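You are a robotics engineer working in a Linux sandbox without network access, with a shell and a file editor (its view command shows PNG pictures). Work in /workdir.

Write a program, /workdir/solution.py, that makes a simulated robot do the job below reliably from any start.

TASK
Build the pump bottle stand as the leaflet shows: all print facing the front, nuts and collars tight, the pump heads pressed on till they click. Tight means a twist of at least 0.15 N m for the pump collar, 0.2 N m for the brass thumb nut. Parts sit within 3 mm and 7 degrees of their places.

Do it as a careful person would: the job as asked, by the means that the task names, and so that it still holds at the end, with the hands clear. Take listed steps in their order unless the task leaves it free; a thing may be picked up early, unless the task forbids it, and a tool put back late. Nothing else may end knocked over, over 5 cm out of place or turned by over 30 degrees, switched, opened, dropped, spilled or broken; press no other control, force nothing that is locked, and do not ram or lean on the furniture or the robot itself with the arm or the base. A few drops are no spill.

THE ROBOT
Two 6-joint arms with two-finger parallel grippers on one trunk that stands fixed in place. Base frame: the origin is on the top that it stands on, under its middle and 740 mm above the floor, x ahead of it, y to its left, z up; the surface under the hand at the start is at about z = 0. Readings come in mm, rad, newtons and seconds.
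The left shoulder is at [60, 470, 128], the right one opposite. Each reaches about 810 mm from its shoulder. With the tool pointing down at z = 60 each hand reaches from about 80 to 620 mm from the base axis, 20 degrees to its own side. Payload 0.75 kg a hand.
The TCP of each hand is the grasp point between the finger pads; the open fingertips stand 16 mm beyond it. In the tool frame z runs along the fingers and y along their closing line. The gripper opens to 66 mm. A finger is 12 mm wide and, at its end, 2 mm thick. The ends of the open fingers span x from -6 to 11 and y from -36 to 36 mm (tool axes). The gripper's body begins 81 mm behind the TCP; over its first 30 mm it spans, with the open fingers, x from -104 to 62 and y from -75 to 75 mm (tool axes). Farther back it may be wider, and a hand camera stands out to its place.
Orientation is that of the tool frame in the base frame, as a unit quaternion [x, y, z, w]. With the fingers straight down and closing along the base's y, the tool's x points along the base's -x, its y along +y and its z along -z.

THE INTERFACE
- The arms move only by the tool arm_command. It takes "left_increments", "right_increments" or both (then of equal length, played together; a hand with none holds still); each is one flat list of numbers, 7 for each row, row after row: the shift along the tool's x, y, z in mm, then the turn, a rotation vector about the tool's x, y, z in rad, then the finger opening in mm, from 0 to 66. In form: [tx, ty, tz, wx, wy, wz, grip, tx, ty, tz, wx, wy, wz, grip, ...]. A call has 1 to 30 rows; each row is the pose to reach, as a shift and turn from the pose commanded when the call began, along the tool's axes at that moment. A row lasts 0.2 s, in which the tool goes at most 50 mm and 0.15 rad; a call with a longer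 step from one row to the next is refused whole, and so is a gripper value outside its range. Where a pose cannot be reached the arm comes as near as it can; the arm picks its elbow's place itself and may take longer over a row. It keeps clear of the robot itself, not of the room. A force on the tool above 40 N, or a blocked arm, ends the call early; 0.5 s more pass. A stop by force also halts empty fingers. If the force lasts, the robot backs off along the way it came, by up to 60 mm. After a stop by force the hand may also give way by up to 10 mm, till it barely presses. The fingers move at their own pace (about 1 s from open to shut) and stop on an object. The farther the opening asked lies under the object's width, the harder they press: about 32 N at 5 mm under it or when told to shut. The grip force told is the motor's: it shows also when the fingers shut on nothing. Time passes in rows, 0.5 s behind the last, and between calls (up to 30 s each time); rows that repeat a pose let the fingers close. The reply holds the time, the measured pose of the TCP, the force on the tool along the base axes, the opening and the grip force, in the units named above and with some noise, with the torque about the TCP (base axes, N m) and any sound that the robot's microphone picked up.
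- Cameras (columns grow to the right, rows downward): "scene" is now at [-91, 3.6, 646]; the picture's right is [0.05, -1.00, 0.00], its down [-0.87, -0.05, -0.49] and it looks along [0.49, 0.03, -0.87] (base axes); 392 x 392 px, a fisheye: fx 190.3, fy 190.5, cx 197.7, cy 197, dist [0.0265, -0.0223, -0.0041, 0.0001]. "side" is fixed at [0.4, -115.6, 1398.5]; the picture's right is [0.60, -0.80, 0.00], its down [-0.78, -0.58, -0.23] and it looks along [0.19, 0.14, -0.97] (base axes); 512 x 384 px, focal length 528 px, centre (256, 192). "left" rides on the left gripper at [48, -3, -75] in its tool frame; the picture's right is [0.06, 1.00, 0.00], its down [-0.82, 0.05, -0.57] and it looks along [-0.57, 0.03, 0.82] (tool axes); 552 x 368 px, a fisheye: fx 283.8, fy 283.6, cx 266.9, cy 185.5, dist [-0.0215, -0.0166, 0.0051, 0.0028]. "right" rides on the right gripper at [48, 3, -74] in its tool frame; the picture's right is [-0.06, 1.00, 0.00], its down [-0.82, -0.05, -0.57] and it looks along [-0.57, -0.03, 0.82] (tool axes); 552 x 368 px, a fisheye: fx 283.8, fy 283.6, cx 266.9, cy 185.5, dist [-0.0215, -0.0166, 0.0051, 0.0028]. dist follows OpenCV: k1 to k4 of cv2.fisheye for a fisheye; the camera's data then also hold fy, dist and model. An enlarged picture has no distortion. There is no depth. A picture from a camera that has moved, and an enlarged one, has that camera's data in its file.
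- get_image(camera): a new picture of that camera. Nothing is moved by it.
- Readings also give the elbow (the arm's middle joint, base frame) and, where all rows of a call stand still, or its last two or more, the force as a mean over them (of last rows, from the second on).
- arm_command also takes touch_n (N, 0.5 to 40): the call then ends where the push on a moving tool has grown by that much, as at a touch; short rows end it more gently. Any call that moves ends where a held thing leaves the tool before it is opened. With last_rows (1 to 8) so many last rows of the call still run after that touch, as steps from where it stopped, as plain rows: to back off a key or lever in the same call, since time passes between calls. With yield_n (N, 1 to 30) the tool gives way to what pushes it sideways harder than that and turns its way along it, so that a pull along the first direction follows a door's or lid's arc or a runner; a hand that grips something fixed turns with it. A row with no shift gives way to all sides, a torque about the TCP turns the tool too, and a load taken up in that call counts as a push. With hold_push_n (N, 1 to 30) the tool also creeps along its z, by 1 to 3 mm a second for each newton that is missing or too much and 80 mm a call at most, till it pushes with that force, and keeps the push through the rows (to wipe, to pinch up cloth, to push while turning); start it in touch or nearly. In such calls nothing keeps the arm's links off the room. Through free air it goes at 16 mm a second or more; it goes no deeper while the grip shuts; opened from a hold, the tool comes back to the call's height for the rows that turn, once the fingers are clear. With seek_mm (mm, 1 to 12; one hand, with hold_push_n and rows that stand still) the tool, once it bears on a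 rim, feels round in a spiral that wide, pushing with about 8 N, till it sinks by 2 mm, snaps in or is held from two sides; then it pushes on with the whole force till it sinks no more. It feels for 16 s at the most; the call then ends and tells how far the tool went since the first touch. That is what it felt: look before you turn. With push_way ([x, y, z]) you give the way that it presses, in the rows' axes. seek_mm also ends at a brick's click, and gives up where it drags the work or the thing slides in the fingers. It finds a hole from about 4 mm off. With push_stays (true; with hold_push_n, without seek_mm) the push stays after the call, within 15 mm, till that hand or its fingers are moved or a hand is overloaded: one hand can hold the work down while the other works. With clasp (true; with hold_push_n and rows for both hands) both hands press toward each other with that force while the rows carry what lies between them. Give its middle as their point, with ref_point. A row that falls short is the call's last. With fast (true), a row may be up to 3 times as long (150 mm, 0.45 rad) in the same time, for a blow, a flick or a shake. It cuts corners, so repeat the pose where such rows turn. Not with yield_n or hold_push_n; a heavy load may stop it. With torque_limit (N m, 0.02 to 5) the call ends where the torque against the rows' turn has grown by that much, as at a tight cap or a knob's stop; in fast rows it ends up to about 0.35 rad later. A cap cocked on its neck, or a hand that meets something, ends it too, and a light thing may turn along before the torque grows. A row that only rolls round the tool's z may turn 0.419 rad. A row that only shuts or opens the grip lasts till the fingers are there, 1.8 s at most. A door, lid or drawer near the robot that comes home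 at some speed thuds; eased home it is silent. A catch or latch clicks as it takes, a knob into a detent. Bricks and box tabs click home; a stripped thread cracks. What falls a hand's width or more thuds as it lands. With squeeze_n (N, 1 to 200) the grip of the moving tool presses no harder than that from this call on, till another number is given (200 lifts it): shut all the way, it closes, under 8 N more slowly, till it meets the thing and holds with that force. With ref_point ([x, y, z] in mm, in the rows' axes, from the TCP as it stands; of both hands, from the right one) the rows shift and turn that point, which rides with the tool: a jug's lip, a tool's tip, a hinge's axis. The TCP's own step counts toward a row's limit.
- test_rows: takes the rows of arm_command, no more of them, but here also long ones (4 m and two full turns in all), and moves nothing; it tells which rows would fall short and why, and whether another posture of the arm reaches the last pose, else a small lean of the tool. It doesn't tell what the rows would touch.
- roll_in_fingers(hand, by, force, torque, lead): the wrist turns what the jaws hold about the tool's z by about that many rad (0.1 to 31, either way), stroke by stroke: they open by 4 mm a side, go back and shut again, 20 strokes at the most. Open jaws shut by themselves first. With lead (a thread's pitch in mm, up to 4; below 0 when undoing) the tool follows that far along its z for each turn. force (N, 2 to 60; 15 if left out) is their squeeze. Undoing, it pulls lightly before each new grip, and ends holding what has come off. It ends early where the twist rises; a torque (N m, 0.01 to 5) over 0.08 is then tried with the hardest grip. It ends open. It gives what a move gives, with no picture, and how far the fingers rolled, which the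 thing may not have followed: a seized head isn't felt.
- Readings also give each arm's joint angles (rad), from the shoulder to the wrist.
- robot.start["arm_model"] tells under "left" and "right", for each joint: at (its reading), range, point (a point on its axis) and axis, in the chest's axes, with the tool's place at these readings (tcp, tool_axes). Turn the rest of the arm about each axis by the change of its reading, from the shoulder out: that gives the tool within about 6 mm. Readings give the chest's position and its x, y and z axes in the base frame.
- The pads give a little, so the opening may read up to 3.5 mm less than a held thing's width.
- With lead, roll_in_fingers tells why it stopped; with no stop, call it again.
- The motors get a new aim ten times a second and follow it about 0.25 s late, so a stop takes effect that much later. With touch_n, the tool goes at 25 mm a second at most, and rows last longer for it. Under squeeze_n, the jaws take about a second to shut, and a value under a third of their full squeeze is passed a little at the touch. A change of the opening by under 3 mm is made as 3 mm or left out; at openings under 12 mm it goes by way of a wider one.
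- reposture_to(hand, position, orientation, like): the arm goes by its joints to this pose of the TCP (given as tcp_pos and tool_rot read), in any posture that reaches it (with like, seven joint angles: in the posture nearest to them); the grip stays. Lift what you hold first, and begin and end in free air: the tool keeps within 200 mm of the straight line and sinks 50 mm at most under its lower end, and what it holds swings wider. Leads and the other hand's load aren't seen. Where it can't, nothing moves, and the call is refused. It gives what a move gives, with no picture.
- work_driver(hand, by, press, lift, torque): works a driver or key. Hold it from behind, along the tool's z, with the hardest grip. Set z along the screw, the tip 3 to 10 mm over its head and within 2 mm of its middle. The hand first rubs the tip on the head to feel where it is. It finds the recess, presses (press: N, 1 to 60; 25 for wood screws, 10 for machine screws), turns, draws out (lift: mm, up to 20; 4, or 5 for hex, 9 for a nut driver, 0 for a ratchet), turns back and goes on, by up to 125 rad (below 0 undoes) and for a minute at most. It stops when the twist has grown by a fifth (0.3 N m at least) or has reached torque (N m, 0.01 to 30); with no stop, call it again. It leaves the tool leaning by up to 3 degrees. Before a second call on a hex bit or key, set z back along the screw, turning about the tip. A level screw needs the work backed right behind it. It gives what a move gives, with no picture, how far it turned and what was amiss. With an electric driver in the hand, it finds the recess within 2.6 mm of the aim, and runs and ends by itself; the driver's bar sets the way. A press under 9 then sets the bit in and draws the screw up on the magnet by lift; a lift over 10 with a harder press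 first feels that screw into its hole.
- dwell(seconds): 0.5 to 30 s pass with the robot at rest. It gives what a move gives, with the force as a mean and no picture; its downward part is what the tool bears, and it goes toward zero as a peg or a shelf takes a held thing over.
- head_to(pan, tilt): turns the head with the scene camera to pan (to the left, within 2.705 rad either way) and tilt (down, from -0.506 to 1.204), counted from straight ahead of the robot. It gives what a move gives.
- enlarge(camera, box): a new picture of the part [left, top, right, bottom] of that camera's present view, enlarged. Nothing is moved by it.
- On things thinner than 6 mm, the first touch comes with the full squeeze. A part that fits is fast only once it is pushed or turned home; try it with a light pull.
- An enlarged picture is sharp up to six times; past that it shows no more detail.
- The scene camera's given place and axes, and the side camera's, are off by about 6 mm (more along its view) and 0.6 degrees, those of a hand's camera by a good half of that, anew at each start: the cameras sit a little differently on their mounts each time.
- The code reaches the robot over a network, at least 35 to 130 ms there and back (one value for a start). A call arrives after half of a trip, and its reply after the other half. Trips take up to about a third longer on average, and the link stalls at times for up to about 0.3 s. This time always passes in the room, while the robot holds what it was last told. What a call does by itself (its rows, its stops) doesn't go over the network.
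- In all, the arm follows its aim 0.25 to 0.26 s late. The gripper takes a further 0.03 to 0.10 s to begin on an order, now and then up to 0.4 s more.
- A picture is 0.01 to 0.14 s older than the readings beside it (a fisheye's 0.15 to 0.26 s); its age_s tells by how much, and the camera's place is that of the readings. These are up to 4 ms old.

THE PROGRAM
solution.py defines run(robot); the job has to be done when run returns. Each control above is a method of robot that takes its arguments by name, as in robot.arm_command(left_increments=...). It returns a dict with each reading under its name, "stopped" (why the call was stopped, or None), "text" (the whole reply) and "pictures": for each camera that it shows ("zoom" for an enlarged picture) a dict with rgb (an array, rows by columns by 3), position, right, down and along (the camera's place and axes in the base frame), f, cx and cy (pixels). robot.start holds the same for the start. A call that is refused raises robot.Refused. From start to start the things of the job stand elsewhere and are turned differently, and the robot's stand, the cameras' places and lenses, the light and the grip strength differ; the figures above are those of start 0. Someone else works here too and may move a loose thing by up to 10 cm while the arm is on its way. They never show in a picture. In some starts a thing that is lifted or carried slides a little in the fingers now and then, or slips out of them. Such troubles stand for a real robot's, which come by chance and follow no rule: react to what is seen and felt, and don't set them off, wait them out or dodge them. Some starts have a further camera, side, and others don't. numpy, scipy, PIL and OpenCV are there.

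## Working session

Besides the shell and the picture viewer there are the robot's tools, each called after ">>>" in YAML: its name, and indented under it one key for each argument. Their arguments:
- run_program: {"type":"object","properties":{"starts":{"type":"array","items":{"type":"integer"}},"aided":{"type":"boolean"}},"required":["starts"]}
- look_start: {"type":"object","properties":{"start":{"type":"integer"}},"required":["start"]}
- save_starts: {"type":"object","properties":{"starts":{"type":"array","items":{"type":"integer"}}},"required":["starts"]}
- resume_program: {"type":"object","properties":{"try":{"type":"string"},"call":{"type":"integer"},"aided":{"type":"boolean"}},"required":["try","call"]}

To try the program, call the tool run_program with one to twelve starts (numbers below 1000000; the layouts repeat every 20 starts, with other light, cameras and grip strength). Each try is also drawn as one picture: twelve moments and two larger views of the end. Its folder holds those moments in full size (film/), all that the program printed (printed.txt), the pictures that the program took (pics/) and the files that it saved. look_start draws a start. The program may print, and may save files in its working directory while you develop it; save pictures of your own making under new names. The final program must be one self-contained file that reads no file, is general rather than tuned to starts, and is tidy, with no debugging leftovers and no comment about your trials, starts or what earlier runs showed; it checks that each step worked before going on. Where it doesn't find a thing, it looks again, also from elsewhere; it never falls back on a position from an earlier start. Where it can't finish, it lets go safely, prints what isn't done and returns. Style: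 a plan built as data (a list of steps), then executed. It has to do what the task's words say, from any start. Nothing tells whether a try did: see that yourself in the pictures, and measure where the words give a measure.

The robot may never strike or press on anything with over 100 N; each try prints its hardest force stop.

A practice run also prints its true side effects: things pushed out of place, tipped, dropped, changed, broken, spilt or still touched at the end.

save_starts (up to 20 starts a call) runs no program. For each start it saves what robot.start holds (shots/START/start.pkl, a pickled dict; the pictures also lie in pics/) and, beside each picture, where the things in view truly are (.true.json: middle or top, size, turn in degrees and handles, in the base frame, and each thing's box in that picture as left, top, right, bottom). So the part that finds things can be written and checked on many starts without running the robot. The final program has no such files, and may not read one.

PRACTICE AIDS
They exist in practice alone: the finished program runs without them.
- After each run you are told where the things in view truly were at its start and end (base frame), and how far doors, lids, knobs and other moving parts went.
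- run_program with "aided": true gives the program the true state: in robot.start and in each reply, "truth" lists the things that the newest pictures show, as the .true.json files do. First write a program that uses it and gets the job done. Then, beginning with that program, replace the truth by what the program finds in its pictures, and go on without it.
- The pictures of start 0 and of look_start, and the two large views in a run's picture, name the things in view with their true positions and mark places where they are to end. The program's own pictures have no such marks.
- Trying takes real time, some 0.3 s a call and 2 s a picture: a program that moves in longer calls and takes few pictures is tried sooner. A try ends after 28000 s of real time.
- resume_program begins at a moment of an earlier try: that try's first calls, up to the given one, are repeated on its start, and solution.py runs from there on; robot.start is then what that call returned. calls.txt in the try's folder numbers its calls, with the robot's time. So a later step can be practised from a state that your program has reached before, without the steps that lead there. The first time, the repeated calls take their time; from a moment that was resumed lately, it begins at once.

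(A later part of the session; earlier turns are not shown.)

```bash
cd /workdir; ls; wc -l src/*.py dev/*.py; cat solution.py
```

```text
dev
pics
runs
shots
solution.py
src
start0
    83 src/p1_geometry.py
   119 src/p2_shape.py
   152 src/p3_parts.py
   147 src/p4_view.py
    68 src/p5_belief.py
    78 src/p6_kin.py
   234 src/p7_arm.py
   287 src/p8_world.py
   455 src/p9_job.py
    24 dev/ba.py
    33 dev/c1.py
    18 dev/c2.py
    16 dev/c3.py
    22 dev/c4.py
    19 dev/c5.py
    23 dev/d1.py
    16 dev/d2.py
    21 dev/d3.py
    68 dev/drive.py
    10 dev/f1.py
    16 dev/f2.py
    35 dev/f3.py
    16 dev/f4.py
    26 dev/f5.py
    18 dev/f6.py
    33 dev/f7.py
    32 dev/f8.py
    15 dev/g1.py
    34 dev/k0.py
    16 dev/k1.py
    19 dev/k2.py
     8 dev/k3.py
    26 dev/k4.py
    44 dev/kin.py
    48 dev/lib.py
    10 dev/ov.py
     9 dev/rig.py
     3 dev/sub.py
    21 dev/t1.py
    10 dev/tile.py
   154 dev/vis0.py
    43 dev/x0.py
  2529 total
import sys; sys.path.insert(0,'/workdir/dev')
from drive import *
def run(robot):
    b=resume(robot,'026_start108',8)
    steps(b,8,10)
```

```bash
cd /workdir; cat src/p9_job.py
```

```text
# ---------------------------------------------------------------- how each part is handled

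def grip(height, yaw, lean=0, x=0.0):
    """A tool pose in a part's frame, with the finger ends at that height (angles in degrees)."""
    return downward(x, 0, height, yaw * DEG, lean * DEG) @ flat(z=-FINGER_END)


Handling = namedtuple('Handling', 'store seat entry floor top width same grips aside')

ANY_TURN, NO_TURN = 15 * DEG, 360 * DEG
HANDLING = {
    SIGN: Handling(TRAY_FLOOR, (SLOT_Y, 8), 8, 0, 26, 46, NO_TURN,
                   [grip(13, 90, 15), grip(15, 90, 8) @ flat(-4), grip(17, 90) @ flat(-6)], (0, 0)),
    BOTTLE: Handling(TRAY_FLOOR, (0, 8), 14, 0, 122, 24, NO_TURN,
                     [grip(104, yaw) for yaw in (90, 115, 65)], (0, 0)),
    BAR: Handling(15, (0, 108), 22, 1, 5, 38, 180 * DEG, [grip(-1, 180), grip(-1, 180, 12)], (0, 45)),
    THUMB_NUT: Handling(TRAY_FLOOR, (0, 113), 11, 5, 22, 25, ANY_TURN, [grip(5, -90)], (-28, 0)),
    PUMP_BODY: Handling(RACK_TOP, (0, 130), 100, 0, 32, 13, ANY_TURN, [grip(6, -90, 10)], (0, 0)),
    PUMP_COLLAR: Handling(TRAY_FLOOR, (0, 119.5), 43, 7, 17, 32, ANY_TURN, [grip(4, -90)], (-28, 0)),
    PUMP_HEAD: Handling(TRAY_FLOOR, (0, 151), 12, 8, 25, 25, NO_TURN,
                        [grip(11, -90, lean) for lean in (0, -8, -14)], (-28, 0))}


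def level(side, yaw, height=0.0, tilt=0.0):
    """A doubt about a thing that stands on something."""
    return [side, side, height, tilt, tilt, yaw]


FOUND, NUDGED, SHOVED = level(3, 4, 0.3, 0.1), level(1, 1), level(8, 8)
JUST_GRIPPED = [1.2, 0.4, 1.2, 0.7, 1.5, 1.5]
SLIDES = ([0.4, 0.1, 0.4, 0.2, 0.5, 0.5], [2, 0.3, 2, 0.5, 2, 12], [2, 0.3, 2, 0.5, 12, 2],
          [5, 0.5, 6, 2, 4, 4])
TABLE_VIEWS = [((300, 0, 0), 200), ((330, 300, 0), 210), ((330, -300, 0), 210)]
WORK_X, WORK_Y, WORK_YAW, TURNING_X = 245.0, 8.0, 160 * DEG, 285.0
LIGHT_GRIP, FULL_GRIP, TWIST = 15, 200, 0.3


class Lost(Trouble):
    """A thing is not where it was believed to be."""


class Builder:
    """Carries out the steps of the plan."""

    def __init__(self, robot, plan):
        self.robot, self.plan, self.belief = robot, plan, Belief()
        self.arms = {name: Arm(name, self.belief, robot) for name in MOUNTS}
        self.parts = {step.name: Thing(step.name, step.kind, self.belief, step.colour)
                      for step in plan}
        self.stand = self.parts['stand']
        self.rack = Thing('rack', RACK, self.belief)
        self.things = [*self.parts.values(), self.rack]
        self.eyes = Eyes(robot, self.belief, self.things)

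    def of_kind(self, kind):
        return [part for part in self.parts.values() if part.kind is kind]

    # ------------------------------------------------------------ getting about

    def ceiling(self):
        """A height that clears everything on the table."""
        tops = [thing.points[:, 2].max() for thing in self.parts.values()
                if thing.base is not None and not isinstance(thing.parent, Arm)]
        return max([STUD_TOP + 15] + tops) + 18

    def cruise(self, arm, T, **options):
        """Go up, across over everything, and down to T."""
        height = self.ceiling()
        if arm.lowest(arm.tool)[2] < height - 8:
            arm.travel(arm.raised(arm.tool, height), pace=15)
        above = arm.raised(T, height)
        if not arm.aim_known:
            arm.restore_aim(arm.q - arm.lag(arm.q))
        arm.travel(above, T, **options)

    def park(self, arm):
        T = downward(250, 600 * arm.side, 280)
        if norm(arm.tool[:3, 3] - T[:3, 3]) > 40:
            self.cruise(arm, T)

    def clearance(self, T, opening, but):
        """How far the gripper at T stays from the other things."""
        points = apply(T, gripper_points(opening))
        gaps = [points[:, 2].min()]
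        for thing in self.things:
            if thing is not but and thing.base is not None:
                local = apply(inv(thing.T), points)
                gaps += [(local @ planes[:, :3].T + planes[:, 3]).max(1).min()
                         for planes in thing.kind.shape.solids]
        return min(gaps)

    # ------------------------------------------------------------ finding

    def survey(self):
        """Clear the view and find all parts."""
        for arm in self.arms.values():
            arm.restore_aim(arm.joints_for(downward(250, 600 * arm.side, 280)))
        self.eyes.turn_head(0.0, 1.0)
        views = [self.eyes.overview(*where) for where in TABLE_VIEWS]
        for kind in (STAND, BOTTLE, BAR, SIGN, PUMP_BODY, THUMB_NUT, PUMP_HEAD, PUMP_COLLAR):
            for part in self.of_kind(kind):
                height = HANDLING[kind].store if kind is not STAND else 0
                view = self.eyes.find(views, part, [flat(z=height)], FOUND)
                if view and kind.lettering is not None:
                    part.printed = np.zeros(round(2 * math.pi / kind.period))
                    self.eyes.read_print(view, part)
        pumps = np.array([p.T[:2, 3] for p in self.of_kind(PUMP_BODY) if p.base is not None])
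        if len(pumps) > 1:
            along = np.linalg.svd(pumps - pumps.mean(0))[2][0]
            self.rack.put(flat(*pumps.mean(0), 0, math.atan2(along[1], along[0])), level(0, 0))

    def calibrate(self, arm):
        """Look at the stand from several sides, which shows the arm's errors."""
        middle, seen, gauged = self.stand.T[:3, 3], 0, False
        heading = math.atan2(*(middle - arm.shoulder)[1::-1])
        for i, (swing, z, lean) in enumerate(((35, 200, 0), (-35, 200, 0), (-105, 190, 0),
                                              (-15, 180, 20), (85, 180, 10))):
            T = downward(*middle[:2], z, heading + arm.side * swing * DEG, lean * DEG)
            T = arm.within_reach(flat(*(30 * unit(arm.shoulder - middle))[:2]) @ T @ flat(40))
            self.cruise(arm, T, grip=66, rest=2)
            gauged = gauged or self.eyes.gauge_fingers(arm)
            seen += self.eyes.look(arm, self.stand) is not None
        if seen < 4:
            raise Lost('the stand is not seen')

    # ------------------------------------------------------------ the stand

    def set_up(self, step):
        """Walk the stand, post by post, to where both arms reach all of it."""
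        for arm in self.arms.values():
            self.calibrate(arm)
            self.park(arm)
        left = self.parts['locking bar'].T[1, 3] - 140
        right = max(pump.T[1, 3] for pump in self.of_kind(PUMP_BODY)) + 55
        goal = flat(WORK_X, np.clip(WORK_Y, right + 100, left - 90), 0, WORK_YAW)
        posts = np.array([-POST_X * X, POST_X * X])
        for _ in range(16):
            T, aim = self.stand.T, goal
            swing = wrap(WORK_YAW - yaw_of(T))
            if abs(swing) > 25 * DEG:
                stride = (35 + 25 * abs(T[0, 0])) * DEG
                yaw = yaw_of(T) + np.clip(swing, -stride, stride)
                across = min(1, 1.5 * abs(math.sin(yaw)))
                aim = flat(TURNING_X, across * (left + right) / 2, 0, yaw)
            off = norm(apply(aim, posts) - apply(T, posts))
            print('   stand', T[:2, 3], yaw_of(T) / DEG, off)
            if aim is goal and off.max() < 10:
                return
            self.drag_post(posts[off.argmax()], apply(aim, posts[off.argmax()]))
        raise Trouble('the stand does not get to its place')

    def drag_post(self, post, place):
        """Pull one post to a place, along the jaws' line; the stand swings about its other end."""
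        stand, start = self.stand, apply(self.stand.T, post)
        arm, other = sorted(self.arms.values(), key=lambda a: max(
            norm(point - a.shoulder) for point in (start, place)))
        facing = np.cross(place - start, Z)
        facing *= np.sign(facing @ (X + unit(start - arm.shoulder)))
        hold = grip(46, math.atan2(facing[1], facing[0]) / DEG) @ flat(-3)

        def over(point, height=0.0):
            return arm.within_reach(flat(*point[:2], height) @ hold)

        self.park(other)
        self.cruise(arm, over(start, 105), grip=44, rest=2)
        self.see_stand(arm)
        start = apply(stand.T, post)
        arm.travel(over(start, 60), over(start), pace=12)
        arm.settle(over(start), side=1.5, height=5, angle=3 * DEG)
        arm.set_grip(0)
        if arm.opening < 5:
            raise Lost('the grip on a post failed')
        arm.travel(over(place, 8), pace=10, free=False)
        for _ in range(3):
            if norm((over(place) - arm.tool)[:2, 3]) > 4:
                arm.play([arm.aim + 0.8 * (arm.joints_to_reach(over(place)) - arm.q)] * 2)
        end = place + (arm.tool - over(place))[:3, 3] * [1, 1, 0]
        print('   drag', start, place, end, 'strain', arm.strain(), arm.force)
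        arm.travel(over(end), free=False)
        arm.set_grip(44)
        tail = apply(stand.T, -1.1 * post)
        for point in np.linspace(start, end, 20):
            ahead = unit(point - tail)
            tail = point - 2.1 * POST_X * ahead
        yaw = math.atan2(*(ahead * np.sign(post[0]))[1::-1])
        stand.put(flat(*end[:2], 0, yaw) @ flat(*-post), level(8, 4))
        arm.travel(over(end, 115), pace=15, rest=2)
        self.see_stand(arm)

    def see_stand(self, arm):
        if not self.eyes.look(arm, self.stand, NUDGED, SHOVED):
            raise Lost('the stand is not seen')

    # ------------------------------------------------------------ picking up

    def seat(self, step):
        """Where a part belongs, in the stand's frame."""
        return flat(step.x, *HANDLING[step.kind].seat)

    def choose_grip(self, arm, part, step):
        """A turn of the part's frame and a grip that suit both its place and its seat."""
        how, choices = HANDLING[part.kind], []
        seat = self.stand.T @ self.seat(step)
        front = 0 if part.printed is None else part.printed.argmax() * part.kind.period
        for rank, hold in enumerate(how.grips):
            for angle in front + np.arange(0, 2 * math.pi - 0.01, how.same):
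                T = part.T @ flat(yaw=angle) @ hold
                if all(arm.can_reach(flat(z=z) @ P) for P in (T, seat @ hold) for z in (0, 30)):
                    room = min(self.clearance(flat(z=z) @ T, how.width + 12, part) for z in (0, 20))
                    roll = abs(arm.joints_for(T)[5])
                    choices.append((rank + 0.3 * roll + max(0, 5 - room), angle, rank))
        for _, angle, rank in sorted(choices):
            if not arm.meets_robot(part.T @ flat(yaw=angle) @ how.grips[rank]):
                return flat(yaw=angle), how.grips[rank]
        raise Trouble(f'the {part.name} is out of reach')

    def pick(self, arm, part, step):
        how = HANDLING[part.kind]
        for _ in range(5):
            spin, hold = self.choose_grip(arm, part, step)
            clear = how.top - apply(hold, FINGER_END * Z)[2]
            T = arm.within_reach(flat(z=clear + 40) @ part.T @ spin @ hold @ flat(18))
            self.cruise(arm, T, grip=min(66, how.width + 20), rest=2)
            view = self.eyes.look(arm, part, NUDGED, SHOVED, margin=15)
            if not view:
                raise Lost(f'the {part.name} is not seen')
            if part.printed is None:
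                break
            front, before = part.printed.argmax(), part.printed.max()
            self.eyes.read_print(view, part)
            if part.printed[front] > before + 0.3:
                break
            part.printed[front] = min(part.printed[front], before - 0.5)
        else:
            raise Lost(f'no label is seen on the {part.name}')

        def over(height):
            return flat(z=height) @ part.T @ spin @ hold

        arm.travel(over(clear + 8), pace=12, rest=2, grip=how.width + 12)
        if not self.eyes.look(arm, part, level(0.5, 0.5), SHOVED):
            raise Lost(f'the {part.name} is not seen')
        arm.settle(over(clear + 8), side=1.2, height=4, angle=1.5 * DEG)
        arm.travel(over(0), pace=8)
        arm.settle(over(0), side=1.5, height=1.2, angle=1.5 * DEG)
        arm.set_grip(0)
        if not -4.5 < arm.opening - how.width < 2:
            arm.set_grip(how.width + 12)
            raise Lost(f'the grip on the {part.name} failed')
        local = inv(arm.tool) @ part.T @ spin
        part.put(flat(y=-apply(local, apply(hold, FINGER_END * Z))[1]) @ local, JUST_GRIPPED, arm,
                 flat(z=10))
        arm.held = part
        arm.travel(arm.within_reach(flat(z=how.entry + 12) @ arm.tool), pace=8, rest=2)
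        self.check_held(arm)

    def check_held(self, arm):
        """Measure how the part sits in the fingers."""
        part = arm.held
        if (arm.opening < HANDLING[part.kind].width - 6
                or not self.eyes.look(arm, part, *SLIDES, margin=10)):
            raise Lost(f'the {part.name} is not in the fingers')

    # ------------------------------------------------------------ putting in

    def guides(self, step):
        """The things on the stand that the part goes onto."""
        below = {PUMP_BODY: BOTTLE, PUMP_COLLAR: PUMP_BODY, PUMP_HEAD: PUMP_BODY}.get(step.kind)
        return [self.parts[other.name] for other in self.plan
                if other.kind is below and other.x == step.x]

    def goal(self, step):
        """Where the part's seat is in the room, centred on the thing under it."""
        T = self.stand.T @ self.seat(step)
        for guide in self.guides(step):
            T[:2, 3] = apply(guide.T, [0, 0, HANDLING[guide.kind].top])[:2]
        return T

    def see_seat(self, arm, step):
        """Measure the stand, and the parts that the step's part has to fit; gives the view."""
        seat = self.stand.T @ self.seat(step)
        reach = [130, 45, 0] if step.kind is BAR else 45
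        view = self.eyes.shoot(arm, apply(seat, reach * circle(8)))
        if not self.eyes.measure(view, self.stand, level(0.5, 0.2), SHOVED):
            raise Lost('the stand is not seen')
        for part in self.of_kind(BOTTLE) if step.kind is BAR else self.guides(step):
            self.eyes.measure(view, part, level(0.3, 0.3, 0.1, 0.2))
        return view

    def over_seat(self, step, height):
        """The tool's pose with the held part that high over its seat."""
        return flat(z=height) @ self.goal(step) @ inv(self.parts[step.name].local)

    def gap(self, step):
        return self.parts[step.name].T[2, 3] - self.goal(step)[2, 3]

    def line_up(self, arm, step):
        """Bring the held part just over the mouth of its seat."""
        how = HANDLING[step.kind]
        aside = arm.within_reach(self.over_seat(step, how.entry + 20) @ flat(*how.aside))
        if norm((aside - arm.tool)[:2, 3]) > 60:
            self.cruise(arm, aside, rest=2)
        else:
            arm.travel(arm.within_reach(self.over_seat(step, how.entry + 20)), aside, pace=8, rest=2)
        self.check_held(arm)
        self.see_seat(arm, step)
        arm.travel(arm.within_reach(self.over_seat(step, how.entry + 12)),
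                   arm.within_reach(self.over_seat(step, how.entry + 6)), pace=8, rest=2)
        self.check_held(arm)
        self.see_seat(arm, step)
        arm.settle(self.over_seat(step, how.entry + 4), arm.held.local[:3, 3], 0.8, 2)

    def sink(self, arm, step, floor):
        """Lower the held part in short stages, wriggling at the mouth and wherever it catches."""
        lip = HANDLING[step.kind].entry
        while True:
            aim = max(lip - 7, floor - 3)
            arm.wriggle(self.over_seat(step, aim), arm.held.local[:3, 3], 4.5)
            print('   wriggled', aim, (inv(self.goal(step)) @ arm.held.T)[:3, 3], arm.force)
            if self.gap(step) > max(lip - 3.5, floor + 2):
                return False
            while floor + 2 < self.gap(step) < aim + 3.5:
                aim = max(self.gap(step) - 8, floor - 2)
                arm.lower(self.over_seat(step, aim))
                print('   sank', aim, (inv(self.goal(step)) @ arm.held.T)[:3, 3], arm.force)
            lip = self.gap(step)
            if lip <= floor + 2:
                return True
            arm.travel(self.over_seat(step, lip + 3), pace=4, free=False)
            lip += 1

    def put_in(self, arm, part, step):
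        for attempt in range(5):
            self.line_up(arm, step)
            if self.sink(arm, step, HANDLING[step.kind].floor):
                return
        raise Trouble(f'the {part.name} does not go in')

    def bring(self, step):
        """Fetch a part and put it in as far as it goes by itself; gives the arm that holds it."""
        arm, part = self.arms[step.hand], self.parts[step.name]
        self.park(self.arms['right' if step.hand == 'left' else 'left'])
        if arm.held is None:
            self.pick(arm, part, step)
        self.put_in(arm, part, step)
        return arm

    def let_go(self, arm, step):
        """Open the fingers; the part now counts as on the stand, though not yet as seated."""
        part, gap = arm.held, self.gap(step)
        arm.relax()
        arm.set_grip(min(66, arm.opening + 12))
        arm.held = None
        part.put(flat(z=max(gap, 0)) @ self.seat(step), level(0.7, 2, 2, 1.5), self.stand)

    def offset(self, arm, step):
        """Back off from a part on the stand and measure how it lies against its seat."""
        part, how = self.parts[step.name], HANDLING[step.kind]
        clear = part.points[:, 2].max() + 8 - arm.lowest(arm.tool)[2]
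        arm.travel(arm.within_reach(flat(z=max(clear, 0)) @ arm.tool), pace=8, rest=2)
        view = self.see_seat(arm, step)
        if not self.eyes.measure(view, part, level(0.3, 1, 1, 0.5), level(2, 4, 5, 4)):
            raise Lost(f'the {part.name} is not seen on the stand')
        off = inv(self.seat(step)) @ part.local
        print('   seated', off[:3, 3], round(tilt_of(off) / DEG, 1), round(yaw_of(off) / DEG, 1))
        part.seated = True
        return off

    def place(self, step):
        arm = self.bring(step)
        self.let_go(arm, step)
        self.offset(arm, step)

    # ------------------------------------------------------------ threads

    def screw_on(self, step):
        """Start the thread under a light push, run the part down in strokes and tighten it."""
        arm = self.bring(step)
        arm.roll_to(arm.ROLL, 0.2, push=2, torque_limit=0.15)
        self.let_go(arm, step)
        for _ in range(12):
            self.regrip(arm, step, -arm.ROLL, LIGHT_GRIP)
            if not arm.roll_to(arm.ROLL, 0.2, push=2, torque_limit=0.1):
                print('CK', self.robot.n)
                if self.tighten(arm, step):
                    break
        else:
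            raise Trouble(f'the {step.name} does not get tight')
        self.loosen_grip(arm, step)
        self.offset(arm, step)

    def loosen_grip(self, arm, step):
        arm.relax()
        arm.set_grip(HANDLING[step.kind].width + 12, squeeze_n=FULL_GRIP)

    def regrip(self, arm, step, angle, squeeze, inset=0.0):
        """Take hold of a part on its thread anew, with the wrist at that angle.

        The inset puts the part nearer to the middle of the pads, which lies off the wrist's axis.
        """
        part, how = self.parts[step.name], HANDLING[step.kind]
        self.loosen_grip(arm, step)
        lifted = not arm.aim_known
        if lifted:
            arm.travel(arm.within_reach(flat(z=how.top + 12) @ arm.tool), pace=10)
            arm.restore_aim(arm.q - arm.lag(arm.q))
        arm.roll_to(angle)
        view = self.eyes.shoot(arm, part.points, 25)
        self.eyes.measure(view, self.stand, level(0.7, 0.3), level(4, 2))
        if not self.eyes.measure(view, part, level(0.2, 0, 1.5, 0.3), level(1, 0, 4, 3)):
            raise Lost(f'the {part.name} is not seen on its thread')
        T = downward(*part.T[:2, 3], self.goal(step)[2, 3] + FINGER_END + 3, yaw_of(arm.tool) + math.pi)
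        if lifted:
            arm.travel(T @ flat(-inset), pace=8)
        arm.settle(T @ flat(-inset), 8 * Z, side=0.9, height=2, angle=1.2 * DEG)
        arm.set_grip(0, squeeze_n=squeeze)
        print('   regrip gap', self.gap(step).round(1), apply(inv(arm.tool), part.T[:3, 3]))
        if not -4.5 < arm.opening - how.width < 2:
            raise Lost(f'the grip on the {part.name} failed')

    def tighten(self, arm, step):
        """Turn on in small steps with the full grip; tells whether the twist got high enough."""
        self.regrip(arm, step, -0.8, FULL_GRIP, inset=3)
        twists = []
        while len(twists) < 18 and max(twists, default=0) < TWIST:
            arm.play([arm.aim + 0.04 * np.eye(6)[5]] * 2)
            twists.append(arm.twist)
            if len(twists) == 9 and max(twists) < 0.4 * TWIST:
                break
        print('   twists', np.array(twists), apply(inv(arm.tool), self.parts[step.name].T[:3, 3]))
        return max(twists) > 0.85 * TWIST


# ---------------------------------------------------------------- the plan

Step = namedtuple('Step', 'action name kind colour hand x')
PRODUCTS = [('shampoo', 'green', -PITCH), ('conditioner', 'purple', 0.0),
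            ('body wash', 'orange', PITCH)]

PLAN = [
    Step(Builder.set_up, 'stand', STAND, 'black', None, 0.0),
    *[Step(Builder.place, f'{name} sign', SIGN, colour, 'left', x) for name, colour, x in PRODUCTS],
    *[Step(Builder.place, f'{name} bottle', BOTTLE, colour, 'left', x)
      for name, colour, x in PRODUCTS],
    Step(Builder.place, 'locking bar', BAR, 'black', 'left', 0.0),
    *[Step(Builder.screw_on, f'{name} thumb nut', THUMB_NUT, 'brass', 'right', x)
      for name, x in (('left', -POST_X), ('right', POST_X))],
    *[Step(Builder.place, f'{name} pump body', PUMP_BODY, 'white', 'right', x)
      for name, _, x in PRODUCTS],
    *[Step(Builder.screw_on, f'{name} pump collar', PUMP_COLLAR, 'steel', 'right', x)
      for name, _, x in PRODUCTS],
    *[Step(Builder.place, f'{name} pump head', PUMP_HEAD, 'black', 'right', x)
      for name, _, x in PRODUCTS]]
```

```bash
cd /workdir; cat src/p7_arm.py
```

```text
class Arm(Linkage):
    """Moves one arm. Its joints stick, so the aim has to run ahead of where they are to go."""

    STIFFNESS = 1000 * np.array([70.0, 220.0, 200.0, 40.0, 37.0, 10.0])
    LIMITS = np.array([[-3.0, -1.75, 0.12, -3.0, 0.15, -3.0], [3.0, 1.18, 3.05, 3.0, 2.15, 3.0]])
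    ROW_MM, ROW_RAD, ROW_ROLL, ROLL = 45.0, 0.135, 0.41, 2.75

    def __init__(self, name, belief, robot):
        super().__init__(name, belief)
        self.robot = robot
        self.held = None
        self.luck = np.random.default_rng(0)
        self.grip = 66.0
        self.way = np.zeros(6)
        self.sag = np.array([0, 0.022, 0.006, 0, 0, 0])
        self.friction = np.array([0.002, 0.019, 0.006, 0.003, 0.005, 0.003])
        self.note(robot.start)
        self.aim, self.aim_known = self.q, False

    def note(self, reply):
        """Take this arm's readings from a reply."""
        rotation = Rotation.from_quat(reply[self.name + '_tool_rot']).as_matrix()
        self.q = self.joints_for(pose(rotation, reply[self.name + '_tcp_pos']))
        self.opening = reply[self.name + '_grip_width']
        self.force = np.array(reply[self.name + '_wrist_force'])
        self.reply = reply

    @property
    def tool(self):
        return self.true_pose(self.q)

    def can_reach(self, T, margin=12.0):
        if norm(apply(T, -HAND * Z) - self.shoulder) > norm(UPPER_ARM) + FOREARM - margin:
            return False
        q = self.joints_to_reach(T)
        return bool(np.all((q > self.LIMITS[0] + 0.05) & (q < self.LIMITS[1] - 0.05)))

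    def meets_robot(self, T):
        """Whether the robot's own body is in the way at T, or a little nearer to the shoulder."""
        T = flat(*2 * unit((self.shoulder - T[:3, 3])[:2])) @ T
        q = self.joints_to_reach(T)
        row = np.r_[untwist(inv(self.pose_for(self.aim)) @ self.pose_for(q)), 60]
        text = self.robot.test_rows(**{self.name + '_increments': row.tolist()})['text']
        return 'no clear posture' in text

    def play(self, aims, grip=None, **options):
        """Send joint aims as rows, with more rows between where a step would be too long."""
        self.grip = self.grip if grip is None else float(np.clip(grip, 0, 66))
        rows, last = [], self.aim
        for aim in np.clip(aims, *self.LIMITS):
            step = untwist(inv(self.pose_for(last)) @ self.pose_for(aim))
            swing = norm(step[3:]) / (self.ROW_RAD if (aim - last)[:5].any() else self.ROW_ROLL)
            count = int(max(norm(step[:3]) / self.ROW_MM, swing)) + 1
            rows += list(np.linspace(last, aim, count + 1)[1:])
            last = aim
        for first in range(0, len(rows), 30):
            chunk, back = rows[first:first + 30], inv(self.pose_for(self.aim))
            numbers = [np.r_[untwist(back @ self.pose_for(q)), self.grip] for q in chunk]
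            reply = self.robot.arm_command(
                **{self.name + '_increments': np.ravel(numbers).tolist()}, **options)
            self.note(reply)
            self.aim = chunk[-1]
            if reply['stopped'] or 'out of reach' in reply['text']:
                self.forget_aim()
                return False
        return True

    def forget_aim(self):
        """After a stop or a move that the robot made by itself, guess where it is aiming."""
        self.aim = self.q - self.lag(self.q)
        self.aim_known, self.way = False, np.zeros(6)

    def restore_aim(self, q):
        """Go to joint angles in free air by an absolute command, so the aim is known again."""
        T = self.pose_for(q)
        like = np.insert(q * [-self.side, 1, 1, -self.side, 1, -self.side], 2, 0)
        self.note(self.robot.reposture_to(
            hand=self.name, position=T[:3, 3].tolist(), like=like.tolist(),
            orientation=Rotation.from_matrix(T[:3, :3]).as_quat().tolist()))
        self.aim, self.aim_known, self.way = q, not self.reply['stopped'], np.zeros(6)

    def load(self, q):
        """The factors by which each joint's sag and friction grow with the arm's reach."""
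        reach = norm((self.pose_for(q)[:3, 3] - self.shoulder)[:2])
        return np.array([1, 0.1 + 0.9 * reach / 480, 1, 1, 1, 1])

    def lag(self, q, way=0.0):
        """How far the joints rest from their aims, by weight and after sliding that way."""
        return (self.sag - way * self.friction) * self.load(q)

    def strain(self):
        """How far the tool is held off the place that it would take in free air."""
        free = self.pose_for(self.aim + self.lag(self.q, self.way))
        return norm((free - self.pose_for(self.q))[:3, 3])

    def lead(self, path, down=False):
        """The aims for a path of joint readings, each joint led by its friction.

        With down, the shoulder and the elbow are led downward whichever way they go.
        """
        aims, passed = [], self.q
        for q in path:
            moved = np.abs(q - passed) > 0.003
            self.way = np.where(moved, np.sign(q - passed), self.way)
            self.way[1:3] = 1 if down else self.way[1:3]
            passed = np.where(moved, q, passed)
            aims.append(q - self.lag(q, self.way))
        return aims

    def follow(self, path, rest=0, free=True, **options):
        """Run through joint readings; in free air, learn from it how the joints lag."""
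        start, aims = self.q, self.lead(path)
        arrived = self.play(aims + aims[-1:] * rest, **options)
        if arrived and free and self.aim_known:
            slid = np.abs(path[-1] - start) > 0.03
            change = 0.06 * slid * np.clip(self.q - path[-1], -0.01, 0.01)
            self.sag, self.friction = self.sag + change, self.friction - change * self.way
        return arrived

    def route(self, poses, pace):
        """Joint readings, row by row, through the poses; the pace is in mm a row.

        The tool goes straight, but by its joints where it has to turn far.
        """
        path, last = [], self.q
        for T in poses:
            q, before = self.joints_to_reach(T), self.true_pose(last)
            step, swing = untwist(inv(before) @ T), np.abs(q - last).max()
            count = math.ceil(max(norm(step[:3]) / pace, swing / 0.11, 0.1))
            for share in np.linspace(0, 1, count + 1)[1:]:
                path.append(self.joints_to_reach(before @ twist(share * step)) if swing < 0.7
                            else last + share * (q - last))
            last = q
        return path

    def travel(self, *poses, pace=25.0, rest=1, **options):
        """Move through free air."""
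        if not self.follow(self.route(poses, pace), rest, **options):
            raise Trouble(f'the {self.name} arm was stopped on its way')

    def lower(self, T, pace=2.5):
        """Go down to T, or lean on what is in the way."""
        aims = self.lead(self.route([T], pace), down=True)
        if not self.play(aims + aims[-1:]):
            raise Trouble(f'the {self.name} arm was stopped on its way down')

    def relax(self):
        """Aim at where the tool is, so that it presses on nothing."""
        self.way = np.zeros(6)
        self.play([self.q - self.lag(self.q)] * 2)

    def push(self, force):
        """The change of aim with which the tool, held up where it is, presses down that hard."""
        heights = [self.pose_for(self.q + step)[2, 3] for step in 1e-4 * np.eye(6)]
        return force * (self.pose_for(self.q)[2, 3] - heights) / 1e-4 / self.STIFFNESS

    def roll_to(self, angle, pace=0.4, push=0.0, **options):
        """Turn the wrist, at a pace in rad a row and with a downward push in N."""
        count, aim = math.ceil(abs(angle - self.aim[5]) / pace + 0.01), self.aim + self.push(push)
        return self.play(np.linspace(aim, [*aim[:5], angle], count + 1)[1:], **options)

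    @property
    def twist(self):
        """The torque with which the wrist turns clockwise, seen from behind (N m)."""
        return -self.pose_for(self.q)[:3, 2] @ self.reply[self.name + '_wrist_torque']

    def lowest(self, T):
        """The lowest point of the fingers and what they hold, with the tool at T."""
        points = np.array([FINGER_END * Z])
        if self.held:
            points = np.vstack([points, apply(self.held.local, self.held.kind.shape.edges[:, :3])])
        points = apply(T, points)
        return points[points[:, 2].argmin()]

    def within_reach(self, T):
        """The pose T, leant about its lowest point if it can't be reached otherwise."""
        pivot = self.lowest(T)
        axis = unit(np.cross(pivot - self.shoulder, Z))
        for lean in np.arange(0, 41, 2) * DEG:
            leant = flat(*pivot) @ turn(lean * axis) @ flat(*-pivot) @ T
            if self.can_reach(leant):
                return leant
        raise Trouble(f'the {self.name} arm can not reach there')

    def raised(self, T, height):
        """The pose over T at which nothing of the hand or its load is under that height."""
        return self.within_reach(flat(z=max(0, height - self.lowest(T)[2])) @ T)

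    def sidesteps(self, point, joints):
        """Steps of these joints that shift a point in the tool's frame by 1 mm along x, y and z."""
        here, slopes = self.pose_for(self.q) @ flat(*point), np.zeros((6, 6))
        for joint in joints:
            moved = self.pose_for(self.q + 1e-4 * np.eye(6)[joint]) @ flat(*point)
            slopes[:3, joint] = (moved - here)[:3, 3] / 1e-4
            slopes[3:, joint] = untwist(moved @ inv(here))[3:] / 1e-4 * 30
        return np.linalg.pinv(slopes)[:, :3].T

    def wriggle(self, T, point, radius, turns=4):
        """Sink to T while a point in the tool's frame circles outward and back, to find a hole."""
        share = np.linspace(0, 1, 29)[1:]
        path = self.q + np.outer(np.minimum(1, 0.4 + share), self.joints_to_reach(T) - self.q)
        angle = 2 * math.pi * (turns * share + self.luck.random())
        size = radius * np.interp(share, [0, 0.8, 1], [0.3, 1, 0])
        sideways = self.sidesteps(point, (0, 3, 4, 5))[:2]
        circles = np.c_[size * np.cos(angle), size * np.sin(angle)] @ sideways
        aims = self.lead(path, down=True)
        return self.play([*aims + circles, aims[-1]])

    def settle(self, T, point=(0, 0, 0), side=0.6, height=1.5, angle=0.7 * DEG, tries=12):
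        """Nudge the tool till a point in its frame is where it would be with the tool at T."""
        first = self.aim
        for attempt in range(tries):
            miss = apply(T, point) - apply(self.tool, point)
            twisted = norm(untwist(inv(T) @ self.tool)[3:])
            ease = 1 + 0.6 * attempt / tries
            level = abs(miss[2]) < height * ease
            if level and norm(miss[:2]) < side * ease and twisted < angle * ease:
                return True
            if self.strain() > 16:
                self.play([first])
                return False
            step = self.joints_to_reach(flat(z=-miss[2]) @ T if level else T) - self.q
            kick = np.zeros(6)
            if not level and step[1] * self.way[1] <= 0:
                before, self.way[1] = self.lag(self.q, self.way), np.sign(step[1])
                kick = 0.8 * (before - self.lag(self.q, self.way))
            if not self.play([self.aim + 0.7 * step + kick]):
                raise Trouble(f'the {self.name} arm was stopped while lining up')
        return False

    def set_grip(self, opening, **options):
        self.play([self.aim] * 2, grip=opening, **options)
```

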